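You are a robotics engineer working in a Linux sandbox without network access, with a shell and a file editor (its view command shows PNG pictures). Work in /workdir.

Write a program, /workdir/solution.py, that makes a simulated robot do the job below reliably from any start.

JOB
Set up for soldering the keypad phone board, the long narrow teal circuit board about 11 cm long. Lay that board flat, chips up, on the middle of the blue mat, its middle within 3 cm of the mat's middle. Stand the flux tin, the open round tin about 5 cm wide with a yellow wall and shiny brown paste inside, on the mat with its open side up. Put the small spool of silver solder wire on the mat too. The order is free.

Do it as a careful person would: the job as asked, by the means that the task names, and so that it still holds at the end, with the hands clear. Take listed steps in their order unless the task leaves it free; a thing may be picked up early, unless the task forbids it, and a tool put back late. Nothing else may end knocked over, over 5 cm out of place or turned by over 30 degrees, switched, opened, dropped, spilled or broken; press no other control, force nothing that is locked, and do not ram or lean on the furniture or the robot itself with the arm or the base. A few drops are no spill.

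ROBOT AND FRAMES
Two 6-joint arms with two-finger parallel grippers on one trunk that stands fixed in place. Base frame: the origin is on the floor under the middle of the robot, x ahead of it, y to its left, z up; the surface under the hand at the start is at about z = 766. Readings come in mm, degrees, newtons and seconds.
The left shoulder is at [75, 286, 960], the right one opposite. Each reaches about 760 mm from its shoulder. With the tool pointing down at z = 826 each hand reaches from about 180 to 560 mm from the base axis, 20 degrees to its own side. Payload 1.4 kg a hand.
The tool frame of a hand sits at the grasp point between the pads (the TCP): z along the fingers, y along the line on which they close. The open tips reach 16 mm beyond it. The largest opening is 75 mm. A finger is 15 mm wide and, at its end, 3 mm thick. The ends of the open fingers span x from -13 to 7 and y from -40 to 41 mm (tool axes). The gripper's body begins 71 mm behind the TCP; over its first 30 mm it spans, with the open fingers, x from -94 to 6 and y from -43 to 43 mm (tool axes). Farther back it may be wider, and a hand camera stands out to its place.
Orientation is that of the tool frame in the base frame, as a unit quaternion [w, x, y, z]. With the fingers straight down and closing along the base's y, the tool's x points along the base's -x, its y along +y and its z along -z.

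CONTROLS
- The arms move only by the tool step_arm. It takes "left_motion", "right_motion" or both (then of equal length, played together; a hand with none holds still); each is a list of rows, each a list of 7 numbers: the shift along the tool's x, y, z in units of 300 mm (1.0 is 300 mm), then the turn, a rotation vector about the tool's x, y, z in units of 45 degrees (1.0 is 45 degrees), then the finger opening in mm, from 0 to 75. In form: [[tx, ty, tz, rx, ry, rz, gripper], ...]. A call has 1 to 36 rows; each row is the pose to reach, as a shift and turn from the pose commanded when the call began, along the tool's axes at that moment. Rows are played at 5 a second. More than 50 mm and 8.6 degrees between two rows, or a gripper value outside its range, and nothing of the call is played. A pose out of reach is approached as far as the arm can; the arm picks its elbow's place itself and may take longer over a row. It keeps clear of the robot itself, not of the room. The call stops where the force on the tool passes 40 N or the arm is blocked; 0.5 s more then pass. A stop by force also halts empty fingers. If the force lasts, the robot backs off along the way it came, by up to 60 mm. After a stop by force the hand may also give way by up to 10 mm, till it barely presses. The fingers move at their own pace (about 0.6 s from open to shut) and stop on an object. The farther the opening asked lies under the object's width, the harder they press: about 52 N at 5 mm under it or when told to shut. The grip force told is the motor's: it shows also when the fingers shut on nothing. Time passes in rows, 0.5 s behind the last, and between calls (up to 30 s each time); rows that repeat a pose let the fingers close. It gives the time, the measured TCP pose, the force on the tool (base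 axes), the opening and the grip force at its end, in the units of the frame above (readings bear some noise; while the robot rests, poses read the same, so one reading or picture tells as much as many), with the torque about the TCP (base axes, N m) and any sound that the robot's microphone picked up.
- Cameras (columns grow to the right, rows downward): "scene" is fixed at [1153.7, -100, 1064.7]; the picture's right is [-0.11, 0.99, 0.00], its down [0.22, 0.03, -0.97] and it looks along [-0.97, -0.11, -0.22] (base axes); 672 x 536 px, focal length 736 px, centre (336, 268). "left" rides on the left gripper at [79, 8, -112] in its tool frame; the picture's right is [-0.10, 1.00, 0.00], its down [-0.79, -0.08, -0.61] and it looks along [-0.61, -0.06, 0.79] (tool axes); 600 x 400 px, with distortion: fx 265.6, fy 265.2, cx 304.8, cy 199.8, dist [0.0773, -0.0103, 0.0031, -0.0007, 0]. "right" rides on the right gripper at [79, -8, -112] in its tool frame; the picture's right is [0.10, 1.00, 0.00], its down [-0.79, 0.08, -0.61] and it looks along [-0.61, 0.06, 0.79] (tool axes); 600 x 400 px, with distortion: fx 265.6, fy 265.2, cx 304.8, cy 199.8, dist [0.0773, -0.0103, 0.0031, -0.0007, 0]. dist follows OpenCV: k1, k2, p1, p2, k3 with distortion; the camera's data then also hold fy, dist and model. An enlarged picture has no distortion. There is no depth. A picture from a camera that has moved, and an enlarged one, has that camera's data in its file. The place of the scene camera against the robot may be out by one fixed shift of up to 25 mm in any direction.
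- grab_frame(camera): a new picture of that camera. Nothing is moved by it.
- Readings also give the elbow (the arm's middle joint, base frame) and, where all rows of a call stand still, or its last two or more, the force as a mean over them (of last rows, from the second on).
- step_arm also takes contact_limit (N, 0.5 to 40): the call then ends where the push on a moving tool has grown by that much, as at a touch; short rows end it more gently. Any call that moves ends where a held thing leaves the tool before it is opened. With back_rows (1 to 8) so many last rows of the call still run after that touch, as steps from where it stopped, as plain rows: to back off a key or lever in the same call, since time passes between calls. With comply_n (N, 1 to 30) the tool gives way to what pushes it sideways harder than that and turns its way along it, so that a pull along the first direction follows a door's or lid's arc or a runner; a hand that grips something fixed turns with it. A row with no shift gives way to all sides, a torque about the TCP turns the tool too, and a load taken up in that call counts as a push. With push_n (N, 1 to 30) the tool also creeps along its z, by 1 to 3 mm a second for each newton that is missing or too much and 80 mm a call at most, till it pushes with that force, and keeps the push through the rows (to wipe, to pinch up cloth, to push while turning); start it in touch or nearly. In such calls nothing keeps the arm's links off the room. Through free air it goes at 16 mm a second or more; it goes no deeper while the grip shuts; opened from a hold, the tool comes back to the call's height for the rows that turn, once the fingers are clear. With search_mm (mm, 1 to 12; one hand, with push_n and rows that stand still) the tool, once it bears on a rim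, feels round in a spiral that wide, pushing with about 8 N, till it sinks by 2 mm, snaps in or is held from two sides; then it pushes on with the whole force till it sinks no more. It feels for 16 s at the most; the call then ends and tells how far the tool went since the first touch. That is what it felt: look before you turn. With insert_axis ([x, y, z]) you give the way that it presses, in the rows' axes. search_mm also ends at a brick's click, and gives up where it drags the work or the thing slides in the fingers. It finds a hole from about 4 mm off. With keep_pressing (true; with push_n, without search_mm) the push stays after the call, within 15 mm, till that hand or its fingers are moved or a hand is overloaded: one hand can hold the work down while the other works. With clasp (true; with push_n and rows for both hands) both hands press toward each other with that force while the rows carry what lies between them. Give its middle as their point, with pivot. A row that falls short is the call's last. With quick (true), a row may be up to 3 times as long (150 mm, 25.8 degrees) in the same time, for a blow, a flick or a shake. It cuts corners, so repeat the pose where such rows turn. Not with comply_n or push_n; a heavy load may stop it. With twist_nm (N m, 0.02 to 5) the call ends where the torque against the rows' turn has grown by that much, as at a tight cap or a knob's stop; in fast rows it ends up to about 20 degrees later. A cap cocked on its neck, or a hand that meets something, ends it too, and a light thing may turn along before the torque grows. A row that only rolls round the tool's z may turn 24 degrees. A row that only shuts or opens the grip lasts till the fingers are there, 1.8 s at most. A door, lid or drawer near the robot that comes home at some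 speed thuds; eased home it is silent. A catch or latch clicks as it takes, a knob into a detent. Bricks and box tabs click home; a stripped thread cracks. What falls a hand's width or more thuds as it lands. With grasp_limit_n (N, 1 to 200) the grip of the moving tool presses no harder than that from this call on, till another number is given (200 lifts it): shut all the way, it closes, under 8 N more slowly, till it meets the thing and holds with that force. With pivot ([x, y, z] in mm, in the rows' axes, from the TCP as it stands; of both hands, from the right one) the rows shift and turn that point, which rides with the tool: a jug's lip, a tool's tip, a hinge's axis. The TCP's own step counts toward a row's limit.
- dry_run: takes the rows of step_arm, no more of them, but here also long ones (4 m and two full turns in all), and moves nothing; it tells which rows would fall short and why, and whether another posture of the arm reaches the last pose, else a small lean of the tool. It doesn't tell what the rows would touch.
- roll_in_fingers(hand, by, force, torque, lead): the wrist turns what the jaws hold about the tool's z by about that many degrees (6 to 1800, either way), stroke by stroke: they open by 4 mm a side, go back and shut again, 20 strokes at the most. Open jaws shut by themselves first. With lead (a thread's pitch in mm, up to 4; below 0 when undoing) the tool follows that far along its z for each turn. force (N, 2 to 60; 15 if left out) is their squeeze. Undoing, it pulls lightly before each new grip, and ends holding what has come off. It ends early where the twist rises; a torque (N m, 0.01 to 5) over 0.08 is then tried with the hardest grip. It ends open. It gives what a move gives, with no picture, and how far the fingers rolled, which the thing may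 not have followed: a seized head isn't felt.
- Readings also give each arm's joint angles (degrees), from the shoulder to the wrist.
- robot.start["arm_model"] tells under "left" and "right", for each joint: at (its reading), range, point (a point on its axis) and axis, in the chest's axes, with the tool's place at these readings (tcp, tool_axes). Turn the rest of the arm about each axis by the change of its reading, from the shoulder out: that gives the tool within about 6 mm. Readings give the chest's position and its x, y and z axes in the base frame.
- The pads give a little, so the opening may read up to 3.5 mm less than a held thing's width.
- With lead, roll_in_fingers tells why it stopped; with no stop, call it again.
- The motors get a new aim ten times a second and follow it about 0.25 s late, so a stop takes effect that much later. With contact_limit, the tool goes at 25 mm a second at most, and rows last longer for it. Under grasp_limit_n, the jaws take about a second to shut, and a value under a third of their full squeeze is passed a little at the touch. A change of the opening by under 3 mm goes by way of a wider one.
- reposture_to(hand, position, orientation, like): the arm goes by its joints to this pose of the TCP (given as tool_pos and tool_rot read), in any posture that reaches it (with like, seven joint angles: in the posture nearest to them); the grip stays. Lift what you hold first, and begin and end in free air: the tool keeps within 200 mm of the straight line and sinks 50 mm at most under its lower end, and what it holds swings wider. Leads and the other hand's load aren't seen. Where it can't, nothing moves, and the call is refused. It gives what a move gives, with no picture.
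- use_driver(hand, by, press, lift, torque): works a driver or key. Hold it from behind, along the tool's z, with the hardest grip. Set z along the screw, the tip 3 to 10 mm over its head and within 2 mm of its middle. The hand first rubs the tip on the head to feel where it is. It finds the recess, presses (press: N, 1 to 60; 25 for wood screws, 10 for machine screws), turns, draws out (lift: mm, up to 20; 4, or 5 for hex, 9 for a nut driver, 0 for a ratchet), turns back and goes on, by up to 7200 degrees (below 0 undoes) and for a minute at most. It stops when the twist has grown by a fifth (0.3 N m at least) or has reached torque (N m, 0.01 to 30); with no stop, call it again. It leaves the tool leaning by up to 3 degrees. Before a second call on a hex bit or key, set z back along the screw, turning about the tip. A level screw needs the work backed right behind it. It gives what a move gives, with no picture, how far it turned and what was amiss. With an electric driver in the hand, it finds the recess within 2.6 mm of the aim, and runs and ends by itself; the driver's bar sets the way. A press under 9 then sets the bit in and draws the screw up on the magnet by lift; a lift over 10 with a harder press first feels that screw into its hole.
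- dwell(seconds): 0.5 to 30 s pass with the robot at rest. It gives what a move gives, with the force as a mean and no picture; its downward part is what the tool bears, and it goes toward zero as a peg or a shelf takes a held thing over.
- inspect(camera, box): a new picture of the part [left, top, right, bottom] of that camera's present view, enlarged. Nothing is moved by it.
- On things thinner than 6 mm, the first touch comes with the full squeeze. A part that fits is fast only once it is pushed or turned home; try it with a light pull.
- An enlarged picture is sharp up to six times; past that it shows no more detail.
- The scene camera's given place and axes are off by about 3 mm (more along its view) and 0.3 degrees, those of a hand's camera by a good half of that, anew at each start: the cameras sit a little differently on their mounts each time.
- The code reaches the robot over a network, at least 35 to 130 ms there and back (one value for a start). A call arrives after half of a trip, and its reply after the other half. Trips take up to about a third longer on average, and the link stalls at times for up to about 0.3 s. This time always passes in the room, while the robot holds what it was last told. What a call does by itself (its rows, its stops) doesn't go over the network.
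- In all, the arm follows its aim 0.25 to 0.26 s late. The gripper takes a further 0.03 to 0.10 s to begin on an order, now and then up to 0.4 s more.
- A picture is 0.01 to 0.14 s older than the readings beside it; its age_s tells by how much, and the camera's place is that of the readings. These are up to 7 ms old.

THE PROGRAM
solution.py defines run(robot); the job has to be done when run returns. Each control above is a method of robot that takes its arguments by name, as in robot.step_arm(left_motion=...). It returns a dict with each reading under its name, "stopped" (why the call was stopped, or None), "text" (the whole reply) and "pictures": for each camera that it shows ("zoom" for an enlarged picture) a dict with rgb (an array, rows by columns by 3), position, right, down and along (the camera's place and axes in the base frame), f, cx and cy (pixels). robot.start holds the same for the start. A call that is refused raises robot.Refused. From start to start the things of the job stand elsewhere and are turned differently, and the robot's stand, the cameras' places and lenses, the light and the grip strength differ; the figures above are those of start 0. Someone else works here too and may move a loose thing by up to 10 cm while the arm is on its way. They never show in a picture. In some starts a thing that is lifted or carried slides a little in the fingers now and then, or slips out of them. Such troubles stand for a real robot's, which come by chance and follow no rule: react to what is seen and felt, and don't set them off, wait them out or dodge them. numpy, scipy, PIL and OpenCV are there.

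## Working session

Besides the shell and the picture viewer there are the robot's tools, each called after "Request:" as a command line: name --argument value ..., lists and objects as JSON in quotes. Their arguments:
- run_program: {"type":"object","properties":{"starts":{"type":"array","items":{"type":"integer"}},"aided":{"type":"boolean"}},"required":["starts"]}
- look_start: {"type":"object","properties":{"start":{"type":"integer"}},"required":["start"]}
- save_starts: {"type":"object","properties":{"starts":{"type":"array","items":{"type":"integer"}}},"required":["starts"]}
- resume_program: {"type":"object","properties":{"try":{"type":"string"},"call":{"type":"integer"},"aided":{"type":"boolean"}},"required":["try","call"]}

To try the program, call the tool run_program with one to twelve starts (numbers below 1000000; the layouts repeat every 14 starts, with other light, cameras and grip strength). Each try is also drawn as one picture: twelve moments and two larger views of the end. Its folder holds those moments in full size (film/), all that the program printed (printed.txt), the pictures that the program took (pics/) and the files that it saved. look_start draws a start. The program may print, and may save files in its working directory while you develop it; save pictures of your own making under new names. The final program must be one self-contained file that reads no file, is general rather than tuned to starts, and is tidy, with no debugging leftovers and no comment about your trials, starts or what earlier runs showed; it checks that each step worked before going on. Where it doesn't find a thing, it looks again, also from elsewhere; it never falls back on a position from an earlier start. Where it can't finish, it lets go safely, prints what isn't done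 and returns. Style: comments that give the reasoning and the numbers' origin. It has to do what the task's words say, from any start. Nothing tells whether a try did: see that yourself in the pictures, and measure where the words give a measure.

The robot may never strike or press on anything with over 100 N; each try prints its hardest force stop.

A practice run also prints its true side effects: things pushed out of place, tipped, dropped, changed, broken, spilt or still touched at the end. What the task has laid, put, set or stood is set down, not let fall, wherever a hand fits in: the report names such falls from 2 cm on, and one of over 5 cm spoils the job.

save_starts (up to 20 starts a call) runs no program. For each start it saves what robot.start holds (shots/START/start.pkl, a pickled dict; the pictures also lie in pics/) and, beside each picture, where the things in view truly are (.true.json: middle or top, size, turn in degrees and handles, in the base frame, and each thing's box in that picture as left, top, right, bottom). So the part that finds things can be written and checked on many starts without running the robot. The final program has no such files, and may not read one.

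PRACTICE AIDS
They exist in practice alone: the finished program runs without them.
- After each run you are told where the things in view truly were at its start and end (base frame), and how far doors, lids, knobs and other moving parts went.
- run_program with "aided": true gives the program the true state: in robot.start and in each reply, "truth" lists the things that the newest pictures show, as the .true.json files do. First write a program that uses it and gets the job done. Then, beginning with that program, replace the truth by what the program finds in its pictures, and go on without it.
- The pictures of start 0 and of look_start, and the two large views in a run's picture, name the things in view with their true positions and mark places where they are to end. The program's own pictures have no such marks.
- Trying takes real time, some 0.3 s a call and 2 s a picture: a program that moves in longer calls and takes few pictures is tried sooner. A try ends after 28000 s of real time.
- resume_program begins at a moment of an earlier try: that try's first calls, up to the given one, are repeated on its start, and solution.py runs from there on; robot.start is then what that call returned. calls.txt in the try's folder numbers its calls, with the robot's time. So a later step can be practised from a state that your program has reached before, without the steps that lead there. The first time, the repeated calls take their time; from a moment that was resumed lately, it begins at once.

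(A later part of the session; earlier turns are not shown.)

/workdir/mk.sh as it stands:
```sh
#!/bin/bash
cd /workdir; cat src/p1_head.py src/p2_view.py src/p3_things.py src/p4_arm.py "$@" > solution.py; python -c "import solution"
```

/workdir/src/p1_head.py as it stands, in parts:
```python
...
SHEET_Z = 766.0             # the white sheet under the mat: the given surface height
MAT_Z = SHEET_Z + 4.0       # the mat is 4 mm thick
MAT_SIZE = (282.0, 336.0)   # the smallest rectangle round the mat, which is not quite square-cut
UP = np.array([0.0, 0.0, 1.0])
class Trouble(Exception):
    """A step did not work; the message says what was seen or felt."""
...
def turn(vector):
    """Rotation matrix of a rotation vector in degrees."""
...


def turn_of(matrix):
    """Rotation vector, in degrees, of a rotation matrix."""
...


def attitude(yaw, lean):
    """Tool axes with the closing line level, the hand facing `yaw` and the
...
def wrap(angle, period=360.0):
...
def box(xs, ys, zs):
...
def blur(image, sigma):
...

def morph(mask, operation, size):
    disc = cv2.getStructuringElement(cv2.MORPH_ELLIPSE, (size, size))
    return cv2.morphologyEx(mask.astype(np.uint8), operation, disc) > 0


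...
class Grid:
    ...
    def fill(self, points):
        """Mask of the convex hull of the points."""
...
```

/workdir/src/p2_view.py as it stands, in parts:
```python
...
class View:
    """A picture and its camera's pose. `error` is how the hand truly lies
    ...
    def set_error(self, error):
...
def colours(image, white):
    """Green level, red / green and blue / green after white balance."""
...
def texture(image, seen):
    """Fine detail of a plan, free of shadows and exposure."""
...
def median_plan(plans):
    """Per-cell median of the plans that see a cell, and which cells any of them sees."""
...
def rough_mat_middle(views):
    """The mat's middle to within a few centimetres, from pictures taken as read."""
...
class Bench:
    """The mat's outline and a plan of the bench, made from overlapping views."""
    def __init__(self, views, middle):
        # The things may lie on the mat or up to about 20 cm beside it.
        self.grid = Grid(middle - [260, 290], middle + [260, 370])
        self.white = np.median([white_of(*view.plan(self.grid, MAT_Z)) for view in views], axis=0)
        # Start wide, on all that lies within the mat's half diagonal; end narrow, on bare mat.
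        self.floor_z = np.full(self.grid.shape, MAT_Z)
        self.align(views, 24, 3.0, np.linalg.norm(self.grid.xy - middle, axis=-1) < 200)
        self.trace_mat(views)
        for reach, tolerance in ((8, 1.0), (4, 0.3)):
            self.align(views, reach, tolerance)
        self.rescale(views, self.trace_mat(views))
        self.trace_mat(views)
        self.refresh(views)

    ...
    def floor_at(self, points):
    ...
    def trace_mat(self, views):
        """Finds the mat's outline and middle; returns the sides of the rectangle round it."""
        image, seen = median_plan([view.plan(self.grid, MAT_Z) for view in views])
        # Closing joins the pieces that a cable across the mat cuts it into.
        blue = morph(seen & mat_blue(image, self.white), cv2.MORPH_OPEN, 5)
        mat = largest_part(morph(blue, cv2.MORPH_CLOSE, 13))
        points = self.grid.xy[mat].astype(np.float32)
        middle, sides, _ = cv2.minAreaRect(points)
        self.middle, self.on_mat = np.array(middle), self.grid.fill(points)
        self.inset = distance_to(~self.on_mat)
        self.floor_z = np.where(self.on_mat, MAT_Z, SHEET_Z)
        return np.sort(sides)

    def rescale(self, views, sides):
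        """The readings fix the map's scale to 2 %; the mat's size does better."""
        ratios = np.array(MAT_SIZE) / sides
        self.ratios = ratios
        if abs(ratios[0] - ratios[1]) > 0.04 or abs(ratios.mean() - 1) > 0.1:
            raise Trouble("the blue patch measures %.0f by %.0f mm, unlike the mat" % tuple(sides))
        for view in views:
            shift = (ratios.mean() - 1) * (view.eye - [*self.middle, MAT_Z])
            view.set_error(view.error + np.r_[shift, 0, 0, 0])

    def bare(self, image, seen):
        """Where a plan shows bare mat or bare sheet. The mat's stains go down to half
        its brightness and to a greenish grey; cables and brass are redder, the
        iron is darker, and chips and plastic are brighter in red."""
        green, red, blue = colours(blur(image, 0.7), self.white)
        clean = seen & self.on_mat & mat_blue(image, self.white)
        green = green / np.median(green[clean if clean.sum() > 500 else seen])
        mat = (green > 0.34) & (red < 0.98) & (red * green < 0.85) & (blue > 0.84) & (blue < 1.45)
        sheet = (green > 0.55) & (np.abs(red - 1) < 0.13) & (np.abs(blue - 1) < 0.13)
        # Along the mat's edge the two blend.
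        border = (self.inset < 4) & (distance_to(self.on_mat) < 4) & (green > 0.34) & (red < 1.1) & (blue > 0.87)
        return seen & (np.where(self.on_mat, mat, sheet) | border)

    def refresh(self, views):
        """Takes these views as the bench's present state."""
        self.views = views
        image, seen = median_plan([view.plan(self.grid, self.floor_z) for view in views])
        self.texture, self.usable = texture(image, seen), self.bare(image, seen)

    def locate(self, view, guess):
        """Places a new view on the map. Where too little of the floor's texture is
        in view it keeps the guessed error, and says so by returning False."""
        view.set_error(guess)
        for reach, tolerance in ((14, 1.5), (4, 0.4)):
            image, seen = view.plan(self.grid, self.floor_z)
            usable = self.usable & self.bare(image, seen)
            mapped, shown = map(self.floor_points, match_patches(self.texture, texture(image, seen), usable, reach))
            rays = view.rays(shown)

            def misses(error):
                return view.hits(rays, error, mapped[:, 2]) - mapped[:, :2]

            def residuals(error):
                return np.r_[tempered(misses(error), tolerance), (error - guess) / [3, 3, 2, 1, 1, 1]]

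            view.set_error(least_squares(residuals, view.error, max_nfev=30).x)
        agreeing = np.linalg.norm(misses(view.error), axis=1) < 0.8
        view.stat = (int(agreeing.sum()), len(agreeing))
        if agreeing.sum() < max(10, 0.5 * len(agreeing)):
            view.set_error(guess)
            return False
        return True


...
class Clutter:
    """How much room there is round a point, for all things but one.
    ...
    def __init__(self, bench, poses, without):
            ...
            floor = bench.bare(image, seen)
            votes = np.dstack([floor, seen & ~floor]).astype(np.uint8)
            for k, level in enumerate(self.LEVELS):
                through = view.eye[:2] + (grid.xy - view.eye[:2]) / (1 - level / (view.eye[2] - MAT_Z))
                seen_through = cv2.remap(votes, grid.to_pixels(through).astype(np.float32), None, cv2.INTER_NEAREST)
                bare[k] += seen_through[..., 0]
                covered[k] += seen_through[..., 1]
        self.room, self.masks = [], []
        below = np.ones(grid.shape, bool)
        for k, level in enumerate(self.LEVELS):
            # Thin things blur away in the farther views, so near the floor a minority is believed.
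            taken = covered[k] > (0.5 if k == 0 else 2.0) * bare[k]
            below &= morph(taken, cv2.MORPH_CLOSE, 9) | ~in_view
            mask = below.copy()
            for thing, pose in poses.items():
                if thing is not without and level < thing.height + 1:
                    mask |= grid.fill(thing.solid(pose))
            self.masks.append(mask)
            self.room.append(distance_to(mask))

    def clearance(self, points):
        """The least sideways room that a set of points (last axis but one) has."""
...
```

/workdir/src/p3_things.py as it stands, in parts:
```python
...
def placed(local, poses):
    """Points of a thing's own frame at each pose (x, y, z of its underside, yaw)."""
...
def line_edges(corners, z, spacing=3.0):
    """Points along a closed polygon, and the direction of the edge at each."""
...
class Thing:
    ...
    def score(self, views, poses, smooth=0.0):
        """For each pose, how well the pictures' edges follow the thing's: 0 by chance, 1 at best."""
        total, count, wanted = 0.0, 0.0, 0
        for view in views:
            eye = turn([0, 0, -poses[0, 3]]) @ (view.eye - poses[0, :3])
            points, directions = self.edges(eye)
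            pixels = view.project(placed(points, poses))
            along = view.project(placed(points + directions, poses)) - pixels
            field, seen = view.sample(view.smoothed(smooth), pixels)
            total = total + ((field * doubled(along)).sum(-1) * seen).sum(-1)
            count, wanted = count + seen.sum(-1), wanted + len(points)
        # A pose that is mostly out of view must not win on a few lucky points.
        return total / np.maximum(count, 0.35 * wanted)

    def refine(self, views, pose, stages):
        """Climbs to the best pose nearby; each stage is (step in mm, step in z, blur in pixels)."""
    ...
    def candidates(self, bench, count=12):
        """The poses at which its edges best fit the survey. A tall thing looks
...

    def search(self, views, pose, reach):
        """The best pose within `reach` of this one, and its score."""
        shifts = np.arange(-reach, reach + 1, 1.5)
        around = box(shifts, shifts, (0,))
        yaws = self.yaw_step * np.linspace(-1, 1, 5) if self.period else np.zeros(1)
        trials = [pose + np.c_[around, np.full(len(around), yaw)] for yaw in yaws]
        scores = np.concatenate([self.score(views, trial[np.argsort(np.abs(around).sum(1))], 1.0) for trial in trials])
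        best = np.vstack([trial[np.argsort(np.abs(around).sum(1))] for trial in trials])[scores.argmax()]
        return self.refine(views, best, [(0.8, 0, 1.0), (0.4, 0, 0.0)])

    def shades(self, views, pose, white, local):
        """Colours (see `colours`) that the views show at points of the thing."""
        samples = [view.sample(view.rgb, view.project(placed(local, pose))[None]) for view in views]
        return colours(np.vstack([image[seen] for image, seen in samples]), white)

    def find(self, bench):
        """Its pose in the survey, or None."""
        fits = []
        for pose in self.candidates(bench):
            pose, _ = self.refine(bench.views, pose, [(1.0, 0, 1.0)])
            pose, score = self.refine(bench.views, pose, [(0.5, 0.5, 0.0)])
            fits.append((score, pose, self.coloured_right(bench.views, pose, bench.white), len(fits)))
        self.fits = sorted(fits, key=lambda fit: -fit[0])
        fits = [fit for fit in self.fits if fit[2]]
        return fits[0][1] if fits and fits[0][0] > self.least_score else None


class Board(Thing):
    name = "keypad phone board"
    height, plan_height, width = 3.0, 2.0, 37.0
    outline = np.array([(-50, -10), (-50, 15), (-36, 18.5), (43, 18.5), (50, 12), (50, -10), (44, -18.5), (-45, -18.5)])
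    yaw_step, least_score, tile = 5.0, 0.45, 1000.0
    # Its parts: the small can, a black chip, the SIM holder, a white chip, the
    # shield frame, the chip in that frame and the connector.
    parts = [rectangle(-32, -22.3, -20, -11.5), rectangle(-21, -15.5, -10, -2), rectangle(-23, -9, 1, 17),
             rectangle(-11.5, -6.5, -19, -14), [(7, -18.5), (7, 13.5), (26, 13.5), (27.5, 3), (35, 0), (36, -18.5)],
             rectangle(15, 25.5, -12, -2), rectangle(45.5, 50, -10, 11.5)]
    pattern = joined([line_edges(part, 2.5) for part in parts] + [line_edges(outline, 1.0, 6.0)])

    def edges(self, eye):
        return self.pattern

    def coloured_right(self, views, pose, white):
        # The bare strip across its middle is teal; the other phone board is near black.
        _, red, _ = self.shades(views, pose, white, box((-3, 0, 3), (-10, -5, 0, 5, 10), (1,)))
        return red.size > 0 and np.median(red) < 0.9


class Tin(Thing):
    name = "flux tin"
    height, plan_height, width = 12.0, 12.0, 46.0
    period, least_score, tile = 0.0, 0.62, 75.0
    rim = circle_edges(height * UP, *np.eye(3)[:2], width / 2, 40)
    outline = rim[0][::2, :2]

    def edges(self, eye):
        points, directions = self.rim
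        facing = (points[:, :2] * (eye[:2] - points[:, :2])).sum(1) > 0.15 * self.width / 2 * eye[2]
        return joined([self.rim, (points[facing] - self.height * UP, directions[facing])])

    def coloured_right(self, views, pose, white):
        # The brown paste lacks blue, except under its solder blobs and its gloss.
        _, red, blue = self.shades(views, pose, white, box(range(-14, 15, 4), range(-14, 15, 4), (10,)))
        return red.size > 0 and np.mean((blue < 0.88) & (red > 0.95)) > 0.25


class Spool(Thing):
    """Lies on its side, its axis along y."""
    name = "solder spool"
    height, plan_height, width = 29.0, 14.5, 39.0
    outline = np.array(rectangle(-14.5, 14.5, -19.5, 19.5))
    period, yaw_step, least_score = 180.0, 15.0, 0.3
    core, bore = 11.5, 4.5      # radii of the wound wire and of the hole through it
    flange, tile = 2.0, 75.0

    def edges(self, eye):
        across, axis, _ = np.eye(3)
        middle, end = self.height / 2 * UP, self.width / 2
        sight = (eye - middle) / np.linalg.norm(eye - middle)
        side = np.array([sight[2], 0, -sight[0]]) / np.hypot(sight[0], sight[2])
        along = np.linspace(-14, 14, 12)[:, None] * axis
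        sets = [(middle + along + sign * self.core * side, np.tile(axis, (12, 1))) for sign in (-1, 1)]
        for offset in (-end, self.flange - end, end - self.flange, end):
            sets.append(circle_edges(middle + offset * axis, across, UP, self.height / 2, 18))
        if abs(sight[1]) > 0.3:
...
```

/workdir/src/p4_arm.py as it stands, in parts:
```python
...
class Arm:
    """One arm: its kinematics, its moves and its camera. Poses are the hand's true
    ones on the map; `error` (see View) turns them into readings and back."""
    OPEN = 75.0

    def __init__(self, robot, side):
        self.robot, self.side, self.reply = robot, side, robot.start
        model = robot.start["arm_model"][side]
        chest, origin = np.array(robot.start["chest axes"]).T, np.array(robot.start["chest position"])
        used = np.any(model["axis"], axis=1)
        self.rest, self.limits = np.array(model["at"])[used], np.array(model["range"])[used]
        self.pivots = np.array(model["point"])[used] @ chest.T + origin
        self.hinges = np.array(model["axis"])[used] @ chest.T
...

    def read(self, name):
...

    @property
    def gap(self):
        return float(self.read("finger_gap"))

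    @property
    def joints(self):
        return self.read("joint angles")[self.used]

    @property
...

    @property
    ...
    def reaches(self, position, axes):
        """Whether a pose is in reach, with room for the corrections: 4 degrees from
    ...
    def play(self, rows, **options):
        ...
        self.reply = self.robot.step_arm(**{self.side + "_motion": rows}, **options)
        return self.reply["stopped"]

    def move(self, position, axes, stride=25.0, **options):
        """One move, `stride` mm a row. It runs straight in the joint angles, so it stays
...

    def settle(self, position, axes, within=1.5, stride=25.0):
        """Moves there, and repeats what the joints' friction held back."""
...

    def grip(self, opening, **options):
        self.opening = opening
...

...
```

View /workdir/view/a.png

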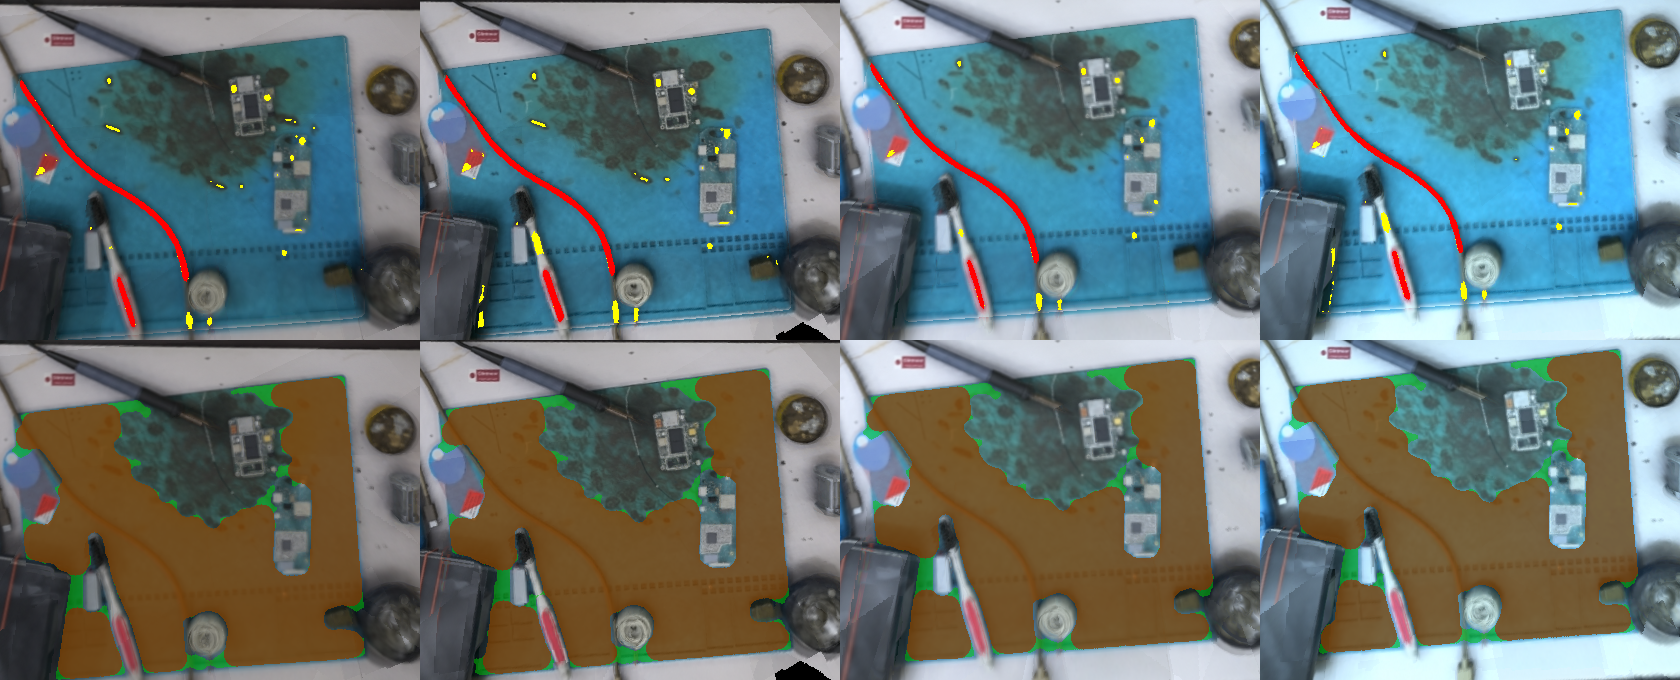

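```bash
cd /workdir; python - <<'E'
p='src/p1_head.py'; s=open(p).read()
s=s.replace("MAT_SIZE = (282.0, 336.0)   # the smallest rectangle round the mat, which is not quite square-cut","MAT_SIZE = (284.0, 339.0)   # the smallest rectangle round the mat, which is not quite square-cut")
open(p,'w').write(s)
p='src/p2_view.py'; s=open(p).read()
s=s.replace('''        self.trace_mat(views)
        self.refresh(views)
''','''        self.trace_mat(views)
        self.views = views
        self.image, seen = median_plan([view.plan(self.grid, self.floor_z) for view in views])
        self.texture, self.usable = texture(self.image, seen), self.bare(self.image, seen)
''')
a=s.index("    def refresh(self, views):"); b=s.index("    def locate(")
s=s[:a]+'''    def cables(self):
        """Cables on the mat. They have the colour of its stains, but are thin (under
        11 mm) and long (over 25 mm), and redder than the mat on both sides of them."""
        _, red, blue = colours(blur(self.image, 0.7), self.white)
        ridges = cv2.morphologyEx(np.log(red / blue), cv2.MORPH_TOPHAT, disc(11))
        thin = ((ridges > 0.33) & (self.inset > 2)).astype(np.uint8)
        found = np.zeros(self.grid.shape, bool)
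        for angle in np.radians(np.arange(0, 180, 10)):
            u, v = round(12 * np.cos(angle)), round(12 * np.sin(angle))
            line = cv2.line(np.zeros((25, 25), np.uint8), (12 - u, 12 - v), (12 + u, 12 + v), 1)
            found |= cv2.morphologyEx(thin, cv2.MORPH_OPEN, line) > 0
        return morph(found, cv2.MORPH_DILATE, 3)

'''+s[b:]
s=s.replace('''        middle, sides, _ = cv2.minAreaRect(points)
        self.middle, self.on_mat = np.array(middle), self.grid.fill(points)
''','''        self.on_mat = self.grid.fill(points)
        self.middle = self.grid.xy[self.on_mat].mean(0)
''').replace("        return np.sort(sides)\n","        return np.sort(cv2.minAreaRect(points)[1])\n")
a=s.index("    def rescale("); b=s.index("    def bare(")
s=s[:a]+'''    def rescale(self, views, sides):
        """The readings fix the map's scale to 2 %. The mat's depth does better, as both
        its long edges lie open; its length only tells that it is the mat."""
        scale, check = np.array(MAT_SIZE) / sides
        if abs(scale - 1) > 0.1 or abs(check / scale - 1) > 0.06:
            raise Trouble("the blue patch measures %.0f by %.0f mm, unlike the mat" % tuple(sides))
        for view in views:
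            view.set_error(view.error + np.r_[(scale - 1) * (view.eye - [*self.middle, MAT_Z]), 0, 0, 0])

'''+s[b:]
s=s.replace('''            mask = below.copy()
''','''            mask = below | cables if level < 6 else below.copy()
''').replace("        below = np.ones(grid.shape, bool)\n","        below, cables = np.ones(grid.shape, bool), bench.cables()\n")
open(p,'w').write(s)
p='src/p1_head.py'; s=open(p).read()
s=s.replace('''def morph(mask, operation, size):
    disc = cv2.getStructuringElement(cv2.MORPH_ELLIPSE, (size, size))
    return cv2.morphologyEx(mask.astype(np.uint8), operation, disc) > 0
''','''def disc(size):
    return cv2.getStructuringElement(cv2.MORPH_ELLIPSE, (size, size))


def morph(mask, operation, size):
    return cv2.morphologyEx(mask.astype(np.uint8), operation, disc(size)) > 0
''')
open(p,'w').write(s)

p='src/p3_things.py'; s=open(p).read()
a=s.index("    def search(self"); b=s.index("    def shades(")
s=s[:a]+'''    def search(self, views, pose, reach):
        """The best pose within `reach` of this one, and its score."""
        shifts = np.arange(-reach, reach + 1, 1.5)
        around = box(shifts, shifts, (0,))
        yaws = self.yaw_step * np.linspace(-1, 1, 5) if self.period else np.zeros(1)
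        trials = [pose + np.c_[around, np.full(len(around), yaw)] for yaw in yaws]
        scores = np.concatenate([self.score(views, trial, 1.0) for trial in trials])
        return self.refine(views, np.vstack(trials)[scores.argmax()], [(0.8, 0, 1.0), (0.4, 0, 0.0)])

'''+s[b:]
s=s.replace('''        total, count, wanted = 0.0, 0.0, 0
        for view in views:
            eye = turn([0, 0, -poses[0, 3]]) @ (view.eye - poses[0, :3])
''','''        total, count, wanted = 0.0, 0.0, 0
        typical = poses.mean(0)
        for view in views:
            eye = turn([0, 0, -typical[3]]) @ (view.eye - typical[:3])
''')
a=s.index("    def find(self"); b=s.index("class Board")
s=s[:a]+'''    def best_of(self, bench, guesses):
        """The best fit near any of these poses, or None if none looks like it."""
        best, best_score = None, self.least_score
        for pose in guesses:
            pose, score = self.refine(bench.views, pose, [(1.0, 0, 1.0), (0.5, 0.5, 0.0)])
            DBG('   fit', self.name, pose, round(score, 2), self.coloured_right(bench.views, pose, bench.white)) if score > self.least_score - 0.07 else 0
            if score > best_score and self.coloured_right(bench.views, pose, bench.white):
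                best, best_score = pose, score
        return best

    def find(self, bench, last):
        """Its pose in the survey, or None. The whole bench is searched unless it is still near `last`."""
        pose = None if last is None else self.best_of(bench, [self.search(bench.views, last, 6)[0]])
        return self.best_of(bench, self.candidates(bench)) if pose is None else pose


'''+s[b:]
s=s.replace('''    yaw_step, least_score, tile = 5.0, 0.45, 1000.0
''','''    yaw_step, least_score, tile = 6.0, 0.45, 1000.0
    # Only its 1.2 mm edge can be pinched, so the fingertips go right down to the floor.
    tip_height, least_lean, grip_turns, inset = 0.0, 0, (0, 180), 0.0
''')
s=s.replace('''    period, least_score, tile = 0.0, 0.62, 75.0
''','''    period, least_score, tile = 0.0, 0.62, 75.0
    tip_height, least_lean, grip_turns, inset = 2.5, 9, range(-60, 121, 15), 27.0
''')
s=s.replace('''    flange, tile = 2.0, 75.0
''','''    flange, tile = 2.0, 75.0
    # Held by its end faces it cannot roll, and the fingers keep off the loose end of its wire.
    tip_height, least_lean, grip_turns, inset = 5.0, 9, (0, 180), 30.0
''').replace("180.0, 15.0, 0.3","180.0, 15.0, 0.37")
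open(p,'w').write(s)
E
cat > src/p5_job.py <<'E'
# ------------------------------------------------------------------ planning

Grasp = namedtuple("Grasp", "turn lean opening")    # turn: the hand's yaw less the thing's
Plan = namedtuple("Plan", "thing pose grasp target lift room")

HOVER = 50.0            # fingertips this high pass over everything on and next to the mat
FINGER_END = np.array([3.0, 0.0, 16.0])     # in the tool's frame, on the 12 mm long flat of the tips


def hand_pose(thing, pose, grasp, above=0.0):
    """The hand's pose for holding the thing at `pose`, or that much higher."""
    axes = attitude(pose[3] + grasp.turn, grasp.lean)
    # Leaning, the finger's heel, 4 mm behind FINGER_END, is its lowest point.
    rise = thing.tip_height + above + 4 * np.sin(np.radians(grasp.lean))
    return pose[:3] + rise * UP - axes @ FINGER_END, axes


def hand_points(thing, grasp):
    """Points, in the thing's frame, of the space that the fingers sweep and of the camera."""
    parts = [box((55, 80, 105), (-40, -10, 20), (-90,))]
    # Cross-sections of a finger: along the tool's z, its front edge and its thickness.
    for z, front, thickness in ((16, -5, 3), (9, -12, 6), (1, -20, 8), (-9, -30, 12), (-20, -41, 18)):
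        across = np.linspace(thing.width / 2, grasp.opening / 2 + thickness, 4)
        parts.append(box(np.linspace(front, 7, 5), np.r_[across, -across], (z,)))
    position, axes = hand_pose(thing, np.zeros(4), grasp)
    return position + np.vstack(parts) @ axes.T


def underside(thing):
    """Points all over the thing's footprint, closer together than a cable is wide."""
    outline = thing.outline.astype(np.float32)
    inner = [point for point in box(range(-48, 49, 6), range(-24, 25, 6), (0,))
             if cv2.pointPolygonTest(outline, point[:2], False) > 0]
    return np.vstack([line_edges(outline, 0.0, 4.0)[0], inner])


class Planner:
    """Chooses how to take one thing, where to put it and how high to carry it."""
    AMPLE = 8.0     # room beyond this is no gain: the hand keeps within about 4 mm of its aim

    def __init__(self, arm, bench, poses, thing):
        self.arm, self.bench, self.thing, self.pose = arm, bench, thing, poses[thing]
        self.clutter = Clutter(bench, poses, thing)

    def reachable(self, pose, grasp):
        return all(self.arm.reaches(*hand_pose(self.thing, pose, grasp, above)) for above in (HOVER, 0))

    def grasps(self):
        """(room, grasp) for each way of taking it that is in reach, the best first."""
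        way = self.pose[:2] - self.arm.pivots[0, :2]
        outward = np.degrees(np.arctan2(way[1], way[0]))
        found = []
        for grip_turn in self.thing.grip_turns:
            # Facing outward from the shoulder, the wrist and the camera stay over the mat.
            askew = abs(wrap(self.pose[3] + grip_turn - outward))
            leans = range(self.thing.least_lean, 43, 3) if askew < 110 else ()
            lean = next((lean for lean in leans if self.reachable(self.pose, Grasp(grip_turn, lean, 0))), None)
            for slack in () if lean is None else (22, 16, 10):
                grasp = Grasp(grip_turn, lean, self.thing.width + slack)
                room = self.clutter.clearance(placed(hand_points(self.thing, grasp), self.pose))
                found.append((0.1 * lean + 0.02 * askew - 0.2 * slack - min(room, self.AMPLE), room, grasp))
        return [option[1:] for option in sorted(found)]

    def places(self):
        """Where its middle may go, and what each place costs, in mm of room."""
        bench, cells = self.bench, np.s_[::3, ::3]
        spots = bench.grid.xy[cells].reshape(-1, 2)
        off_middle = np.linalg.norm(spots - bench.middle, axis=1)
        if isinstance(self.thing, Board):
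            return spots[off_middle < Board.leeway - 5], 0.35 * off_middle[off_middle < Board.leeway - 5]
        # Well inside the mat, off the board's place, on smooth mat rather than in its little trays.
        allowed = (bench.inset[cells].ravel() > self.thing.inset + 14) & (off_middle > 85)
        rough = blur(np.abs(bench.texture), 12)[cells].ravel()
        cost = 0.03 * np.linalg.norm(spots - self.pose[:2], axis=1) + 60 * rough
        return spots[allowed], cost[allowed]

    def target(self, grasp):
        """(room, pose) of the best place for it in this grasp, or None."""
        spots, costs = self.places()
        points = np.vstack([underside(self.thing), hand_points(self.thing, grasp)])
        points = points[points[:, 2] < Clutter.TALLEST]
        options = []
        for swing in range(-90, 91, 10 if isinstance(self.thing, Board) else 30):
            poses = np.c_[spots, np.tile([MAT_Z, self.pose[3] + swing], (len(spots), 1))]
            rooms = self.clutter.clearance(placed(points, poses))
            totals = costs + 0.02 * abs(swing) - np.minimum(rooms, 1.5 * self.AMPLE)
            options += [(totals[k], rooms[k], poses[k]) for k in np.argsort(totals)[:40:8]]
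        for _, room, pose in sorted(options, key=lambda option: option[0]):
            if self.reachable(pose, grasp):
                return room, pose
        return None

    def lift(self, target):
        """The least height over the mat at which it clears all on its way, with 3 mm to
        spare. Carried low, a thing that slips out lands as it was held."""
        path = np.linspace(self.pose, target, 25)
        for lift in Clutter.LEVELS[1:] + 3:
            path[:, 2] = MAT_Z + lift - 2
            if self.clutter.clearance(placed(underside(self.thing), path)).min() > 0:
                break
        return lift

    def plan(self):
        for room, grasp in self.grasps()[:6]:
            found = self.target(grasp)
            if found:
                return Plan(self.thing, self.pose, grasp, found[1], self.lift(found[1]), min(room, found[0]))
        return None


# ------------------------------------------------------------------- the job

class Job:
    # Where the hand looks from: x and y from the mat's middle, z, yaw. Together these
    # show the mat and the sheet beside it from several sides, past the fingers.
    SURVEY = [(-170, 0, 1000, 0), (-130, -90, 970, 0), (-10, -70, 920, 0), (-10, 70, 910, 0),
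              (-60, 190, 900, 30), (-130, 140, 950, 20), (-70, 50, 945, 5)]
    SECOND_LOOK = [(-150, 60, 960, 35), (0, 150, 900, 40), (40, 20, 900, -10), (-90, -130, 930, -20)]
    SQUEEZE = 20.0      # ample for things of a few tens of grams, and kind to the board's edge

    def __init__(self, robot):
        self.robot, self.arm, self.idle = robot, Arm(robot, "right"), Arm(robot, "left")
        self.things = [Board(), Tin(), Spool()]
        self.middle, self.bench, self.poses = None, None, {}

    def prepare(self):
        """Finds the mat roughly, and draws the left arm back, then aside, out of the right one's way."""
        pictures = self.robot.start["pictures"]
        self.middle = rough_mat_middle([View(pictures["scene"])] + [
            View(pictures[arm.side], arm.reading, arm.gap) for arm in (self.arm, self.idle)])
        x, y, z = self.idle.pose[0]
        for position in ((x - 20, y, max(z, 1000)), (190, max(y, 120), 1005), (180, 300, 1005)):
            self.idle.go(np.array(position), attitude(0, 0))

    def views_from(self, stations):
        views = []
        self.arm.opening = Arm.OPEN
        for dx, dy, z, yaw in stations:
            position = np.array([*(self.middle + [dx, dy]), z])
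            leaning = (attitude(yaw, lean) for lean in range(0, 46, 5))
            axes = next((axes for axes in leaning if self.arm.reaches(position, axes)), None)
            if axes is not None:
                self.arm.go(position, axes)
                views.append(self.arm.look())
        return views

    def survey(self):
        """Maps the bench and finds the things; looks from more places if any is missing."""
        last, self.poses = self.poses, {}
        for stations in (self.SURVEY, self.SECOND_LOOK + self.SURVEY):
            try:
                self.bench = Bench(self.views_from(stations), self.middle)
            except Trouble as trouble:
                print("Looking again:", trouble)
                continue
            self.middle, self.arm.error = self.bench.middle, self.bench.views[-1].error
            found = {thing: thing.find(self.bench, last.get(thing)) for thing in self.things}
            self.poses = {thing: pose for thing, pose in found.items() if pose is not None}
            DBG('survey', self.middle, self.arm.error, list(found.values())); SAVE(self)
            if len(self.poses) == len(self.things):
                return

    def fault(self, thing):
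        """What is still wrong with a thing as last surveyed, or None."""
        if thing not in self.poses:
            return "was not found"
        pose = self.poses[thing]
        off_middle = np.linalg.norm(pose[:2] - self.middle)
        if isinstance(thing, Board):
            if off_middle > thing.leeway:
                return "lies %.0f mm from the mat's middle" % off_middle
        elif self.bench.grid.read(self.bench.inset, pose) < thing.inset:
            return "is not wholly on the mat"
        elif off_middle < 70 and self.fault(self.things[0]):
            return "is where the board has to go"
        if pose[2] > MAT_Z + 2.5:
            return "rests on something"
        return None

    def look_at(self, thing, pose):
        """Looks from close by. That corrects the hand's pose; returns the thing's."""
        view = self.arm.look()
        located = self.bench.locate(view, self.arm.error)
        seen, score = thing.search([view], pose, 9)
        DBG('  look', located, view.stat, view.error, seen, round(score, 2))
        if score < thing.least_score - 0.05:
            raise Trouble("it is no longer where it was")
        # Without the floor's texture to go by, the thing itself is the landmark.
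        if not located:
            view.set_error(view.error + np.r_[pose[:2] - seen[:2], 0, 0, 0, 0])
            seen[:2] = pose[:2]
        self.arm.error = view.error
        return seen

    def check_hold(self, thing):
        # The pads give by up to 3.5 mm.
        if not -4.5 < self.arm.gap - thing.width < 2.5:
            raise Trouble("the fingers are %.0f mm apart, not its %.0f" % (self.arm.gap, thing.width))

    def take(self, plan):
        """Grips the thing; returns the pose at which it lay."""
        arm, thing, grasp = self.arm, plan.thing, plan.grasp
        pose = np.array([*plan.pose[:2], min(plan.pose[2], self.bench.floor_at(plan.pose)), plan.pose[3]])
        arm.opening = grasp.opening
        # Look from the hover, and again with the fingertips just above its top.
        for above, within in ((HOVER, 4.0), (thing.height - thing.tip_height + 8, 2.0)):
            arm.settle(*hand_pose(thing, pose, grasp, above), within)
            pose = self.look_at(thing, pose)
        if thing.tip_height:
            arm.settle(*hand_pose(thing, pose, grasp), stride=5)
        else:
            arm.settle(*hand_pose(thing, pose, grasp, 4), stride=5)
            arm.touch_down(*hand_pose(thing, pose, grasp))
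        arm.grip(0, grasp_limit_n=self.SQUEEZE)
        self.check_hold(thing)
        return pose

    def carry(self, plan, pose):
        arm, thing, grasp = self.arm, plan.thing, plan.grasp
        first, last = (np.array([*end[:2], MAT_Z + plan.lift, end[3]]) for end in (pose, plan.target))
        arm.settle(*hand_pose(thing, first, grasp), 3.0, stride=5)
        self.check_hold(thing)
        # Short legs, as each one also makes up for the arm's sag.
        legs = np.ceil(max(np.linalg.norm(last[:2] - first[:2]) / 30, abs(last[3] - first[3]) / 12, 1))
        for waypoint in np.linspace(first, last, int(legs) + 1)[1:]:
            arm.go(*hand_pose(thing, waypoint, grasp), stride=8)
            self.check_hold(thing)

    def set_down(self, plan):
        arm, thing, grasp = self.arm, plan.thing, plan.grasp
        view = arm.look()
        self.bench.locate(view, arm.error)
        DBG('  over', view.stat, view.error)
        arm.error = view.error
        arm.settle(*hand_pose(thing, plan.target, grasp, 4), 2.5, stride=4)
        arm.touch_down(*hand_pose(thing, plan.target, grasp))
        self.release(grasp.opening)

    def release(self, opening):
        # Easing off the push first keeps the hand from dropping as the fingers open.
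        position, axes = self.arm.pose
        self.arm.move(position + 5 * UP, axes)
        self.arm.grip(opening)

    def withdraw(self):
        """Rises straight up to the hover height."""
        position, axes = self.arm.pose
        rise = MAT_Z + HOVER + FINGER_END[2] - position[2]
        if rise > 0:
            self.arm.settle(position + rise * UP, axes, 8.0, stride=8)

    def let_go(self):
        """Sets down whatever is between the fingers, where the hand is."""
        arm = self.arm
        if arm.opening == 0 and arm.gap > 3:
            position, axes = arm.pose
            arm.touch_down(np.array([*position[:2], SHEET_Z + FINGER_END[2]]), axes, anywhere=True)
            self.release(min(arm.gap + 16, Arm.OPEN))

    def next_plan(self, failures):
        """The plan for the first thing that has room, taking last those that gave trouble."""
        best = None
        for thing in sorted(self.poses, key=failures.count):
            plan = Planner(self.arm, self.bench, self.poses, thing).plan() if self.fault(thing) else None
            DBG('plan', thing.name, plan and plan[1:])
            if plan and plan.room >= 3:
                return plan
            if plan and (best is None or plan.room > best.room):
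                best = plan
        return best

    def work(self):
        self.prepare()
        self.survey()
        failures = []
        # Three moves do the job; the rest are for things that slip or that someone shifts.
        for _ in range(12):
            plan = self.next_plan(failures)
            if plan is None:
                return
            try:
                self.carry(plan, self.take(plan))
                self.set_down(plan)
                self.poses[plan.thing] = plan.target
            except Trouble as trouble:
                print("The %s has to be tried again: %s." % (plan.thing.name, trouble))
                failures.append(plan.thing)
                self.let_go()
            self.withdraw()
            self.survey()


def run(robot):
    job = Job(robot)
    try:
        job.work()
    except (Trouble, robot.Refused) as trouble:
        print("Giving up:", trouble)
        try:
            job.let_go()
            job.withdraw()
        except (Trouble, robot.Refused) as trouble:
            print("The hand could not get clear:", trouble)
    faults = [(thing.name, job.fault(thing)) for thing in job.things if job.fault(thing)]
    for name, fault in faults:
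        print("Not done: the %s %s." % (name, fault))
    if not faults:
        print("Done: the board lies on the mat's middle; the tin and the spool are on the mat.")
E
python - <<'E'
p='/workdir/src/p4_arm.py'; s=open(p).read()
a=s.index("    def settle("); b=s.index("    def grip(")
s=s[:a]+'''    def go(self, position, axes, stride=25.0):
        stopped = self.move(position, axes, stride)
        if stopped:
            raise Trouble(stopped)

    def settle(self, position, axes, within=1.5, stride=25.0):
        """Goes there, and repeats what the joints' friction held back (up to 15 mm)."""
        for _ in range(5):
            self.go(position, axes, stride)
            at, spin = self.pose
            miss = np.linalg.norm(position - at)
            if miss < within and np.linalg.norm(turn_of(axes @ spin.T)) < within / 2:
                return
            if self.push > self.BEARING:
                break
        if miss > within + 3:
            raise Trouble("the hand is held up %.0f mm short of its aim" % miss)

    def touch_down(self, position, axes, anywhere=False):
        """Lowers the hand until it bears on something, which should be at `position`.
        Friction swamps a light touch in the force reading, but the soft arm shows it
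        by not following a step down; at 0.4 N per mm such a step presses gently."""
        for _ in range(14):
            before = self.pose[0][2]
            self.go(np.array([*position[:2], before - 6]), axes, stride=3)
            above = self.pose[0][2] - position[2]
            DBG('   down', round(above, 1), round(self.push, 1))
            if before - self.pose[0][2] < 2 and (above < 3 or self.push > self.BEARING):
                if above > 8 and not anywhere:
                    raise Trouble("the hand met something %.0f mm too high" % above)
                return
        raise Trouble("the hand met no floor")

'''+s[b:]
s=s.replace('''    OPEN = 75.0
''','''    OPEN = 75.0
    BEARING = 6.0       # an upward force that friction, about 2 N in that direction, cannot explain
''').replace('''    @property
    def joints(self):''','''    @property
    def push(self):
        return self.read("wrist_force")[2]

    @property
    def joints(self):''')
s=s.replace('''        return self.reply["stopped"]
''','''        DBG('      play', len(rows), np.array(rows[-1][:6]) * [300, 300, 300, 45, 45, 45], '->', self.pose[0], 'F', self.read("wrist_force"), 'gap', self.gap, self.reply["stopped"] or '', 'SHORT' if 'out of reach' in self.reply['text'] else '')
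        return self.reply["stopped"]
''')
open(p,'w').write(s)
p='/workdir/src/p3_things.py'; s=open(p).read()
s=s.replace('''    yaw_step, least_score, tile = 6.0, 0.45, 1000.0
''','''    yaw_step, least_score, tile = 6.0, 0.45, 1000.0
    leeway = 21.0       # of the 30 mm allowed; the rest is for the error in the mat's middle
''')
open(p,'w').write(s)
E
cat > src/dbg.py <<'E'


import pickle, time
np.set_printoptions(precision=1, suppress=True, linewidth=200)
_T = time.process_time(); _N = [0]
def DBG(*a):
    with open('log.txt', 'a') as f: print('%4.0f' % (time.process_time() - _T), *a, file=f)
def SAVE(job):
    B = job.bench; im = B.image[:, :, ::-1].astype('u1').copy()
    C = Clutter(B, job.poses, None)
    H = np.sum(C.masks, 0); col = cv2.applyColorMap((H * 50).astype('u1'), cv2.COLORMAP_AUTUMN); im[H > 0] = im[H > 0] // 2 + col[H > 0] // 2
    cv2.drawContours(im, cv2.findContours(B.on_mat.astype('u1'), 0, 2)[0], -1, (0, 255, 0))
    cv2.imwrite('map%d.png' % _N[0], np.hstack([B.image[:, :, ::-1].astype('u1'), im])); _N[0] += 1
_look = Arm.look
_L = []
def look(self):
    r = self.robot.grab_frame(camera=self.side)["pictures"][self.side]
    _L.append((r, self.reading, self.gap, self.error.copy())); DBG('      picture', len(_L) - 1)
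    view = View(r, self.reading, self.gap); view.set_error(self.error); return view
Arm.look = look
_run = run
def run(robot):
    try: _run(robot)
    finally: pickle.dump((robot.start, _L), open('views.pkl', 'wb'))
E
./mk.sh src/p5_job.py src/dbg.py
```

```text
(no output)
```

Request:
run_program --starts '[0]' --aided true

```text
start 0: the program ran to its end; ended at 301 s after 176 calls; force stops 0; side effects: none; picture: runs/005_start0/film.png
truly, at the start (base frame, mm): keypad phone board middle [451.0, -78.0, 771.0], turned -90.0 degrees; soldering mat middle [464.0, -178.0, 768.0], turned -83.0 degrees; flux tin middle [354.0, 17.0, 772.0], turned -162.0 degrees; solder spool middle [419.0, 43.0, 781.0], turned -90.0 degrees; hot air wand middle [332.0, 181.0, 902.0], turned -96.0 degrees; red test plug middle [330.0, 132.0, 811.0], turned -99.0 degrees; black test plug middle [321.0, 142.0, 805.0], turned -99.0 degrees; sim holder middle [350.0, -126.0, 772.0], turned -83.0 degrees; soldering iron middle [317.0, -237.0, 776.0], turned -23.0 degrees; shield can middle [374.0, -134.0, 772.0], turned -83.0 degrees; phone main board middle [372.0, -117.0, 771.0], turned -83.0 degrees; meter range dial middle [374.0, 143.0, 802.0], turned to -0.0 degrees (shut -120.0, open 120.0); meter max button middle [408.0, 112.0, 802.0], slid to -0.0 (shut 0.0, open 2.0); iron temperature knob middle [301.0, 262.0, 849.0], turned to 0.0 degrees (shut -120.0, open 120.0); multimeter middle [407.0, 136.0, 781.0], turned -99.0 degrees; meter hold button middle [416.0, 163.0, 798.0], slid to -0.0 (shut 0.0, open 2.0)
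truly, at the end (base frame, mm): keypad phone board middle [461.0, -179.0, 771.0], turned -20.0 degrees; soldering mat middle [464.0, -178.0, 768.0], turned -83.0 degrees; flux tin middle [434.0, -59.0, 776.0], turned -168.0 degrees; solder spool middle [367.0, -54.0, 784.0], turned -90.0 degrees; shield can middle [374.0, -135.0, 772.0], turned -83.0 degrees; phone main board middle [372.0, -118.0, 771.0], turned -83.0 degrees; sim holder middle [350.0, -126.0, 772.0], turned -83.0 degrees; air flow knob middle [298.0, 312.0, 849.0], turned to -120.0 degrees (shut -120.0, open 120.0); iron temperature knob middle [301.0, 262.0, 849.0], turned to 0.0 degrees (shut -120.0, open 120.0); soldering iron middle [316.0, -238.0, 776.0], turned -23.0 degrees; hot air wand middle [332.0, 181.0, 902.0], turned -96.0 degrees; hot air switch middle [301.0, 305.0, 801.0], slid to -0.0 (shut 0.0, open 12.0); desoldering braid reel middle [567.0, -163.0, 775.0], turned -90.0 degrees; iron switch middle [304.0, 261.0, 801.0], slid to -0.0 (shut 0.0, open 12.0); brass heat sink middle [539.0, -34.0, 774.0], turned -90.0 degrees; cleaning toothbrush middle [535.0, -254.0, 777.0], turned -73.0 degrees
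truly, parts that move: meter range dial turns from -120 (shut) to 120 (open) degrees: -0 at the start, -0 to -0 on the way, -0 at the end; meter max button slides from 0 (shut) to 2 (open) mm: -0 at the start, -0 to -0 on the way, -0 at the end; iron temperature knob turns from -120 (shut) to 120 (open) degrees: 0 at the start, 0 to 0 on the way, 0 at the end; meter hold button slides from 0 (shut) to 2 (open) mm: -0 at the start, -0 to -0 on the way, -0 at the end; iron switch slides from 0 (shut) to 12 (open) mm: -0 at the start, -0 to -0 on the way, -0 at the end; air flow knob turns from -120 (shut) to 120 (open) degrees: -120 at the start, -120 to -120 on the way, -120 at the end; hot air switch slides from 0 (shut) to 12 (open) mm: -0 at the start, -0 to -0 on the way, -0 at the end; uv torch button slides from 0 (shut) to 2 (open) mm: -0 at the start, -0 to -0 on the way, -0 at the end
The flux tin has to be tried again: stopped in row 6 (right hand): the held thing left the tool; the commanded pose is now the measured one.
Done: the board lies on the mat's middle; the tin and the spool are on the mat.
```

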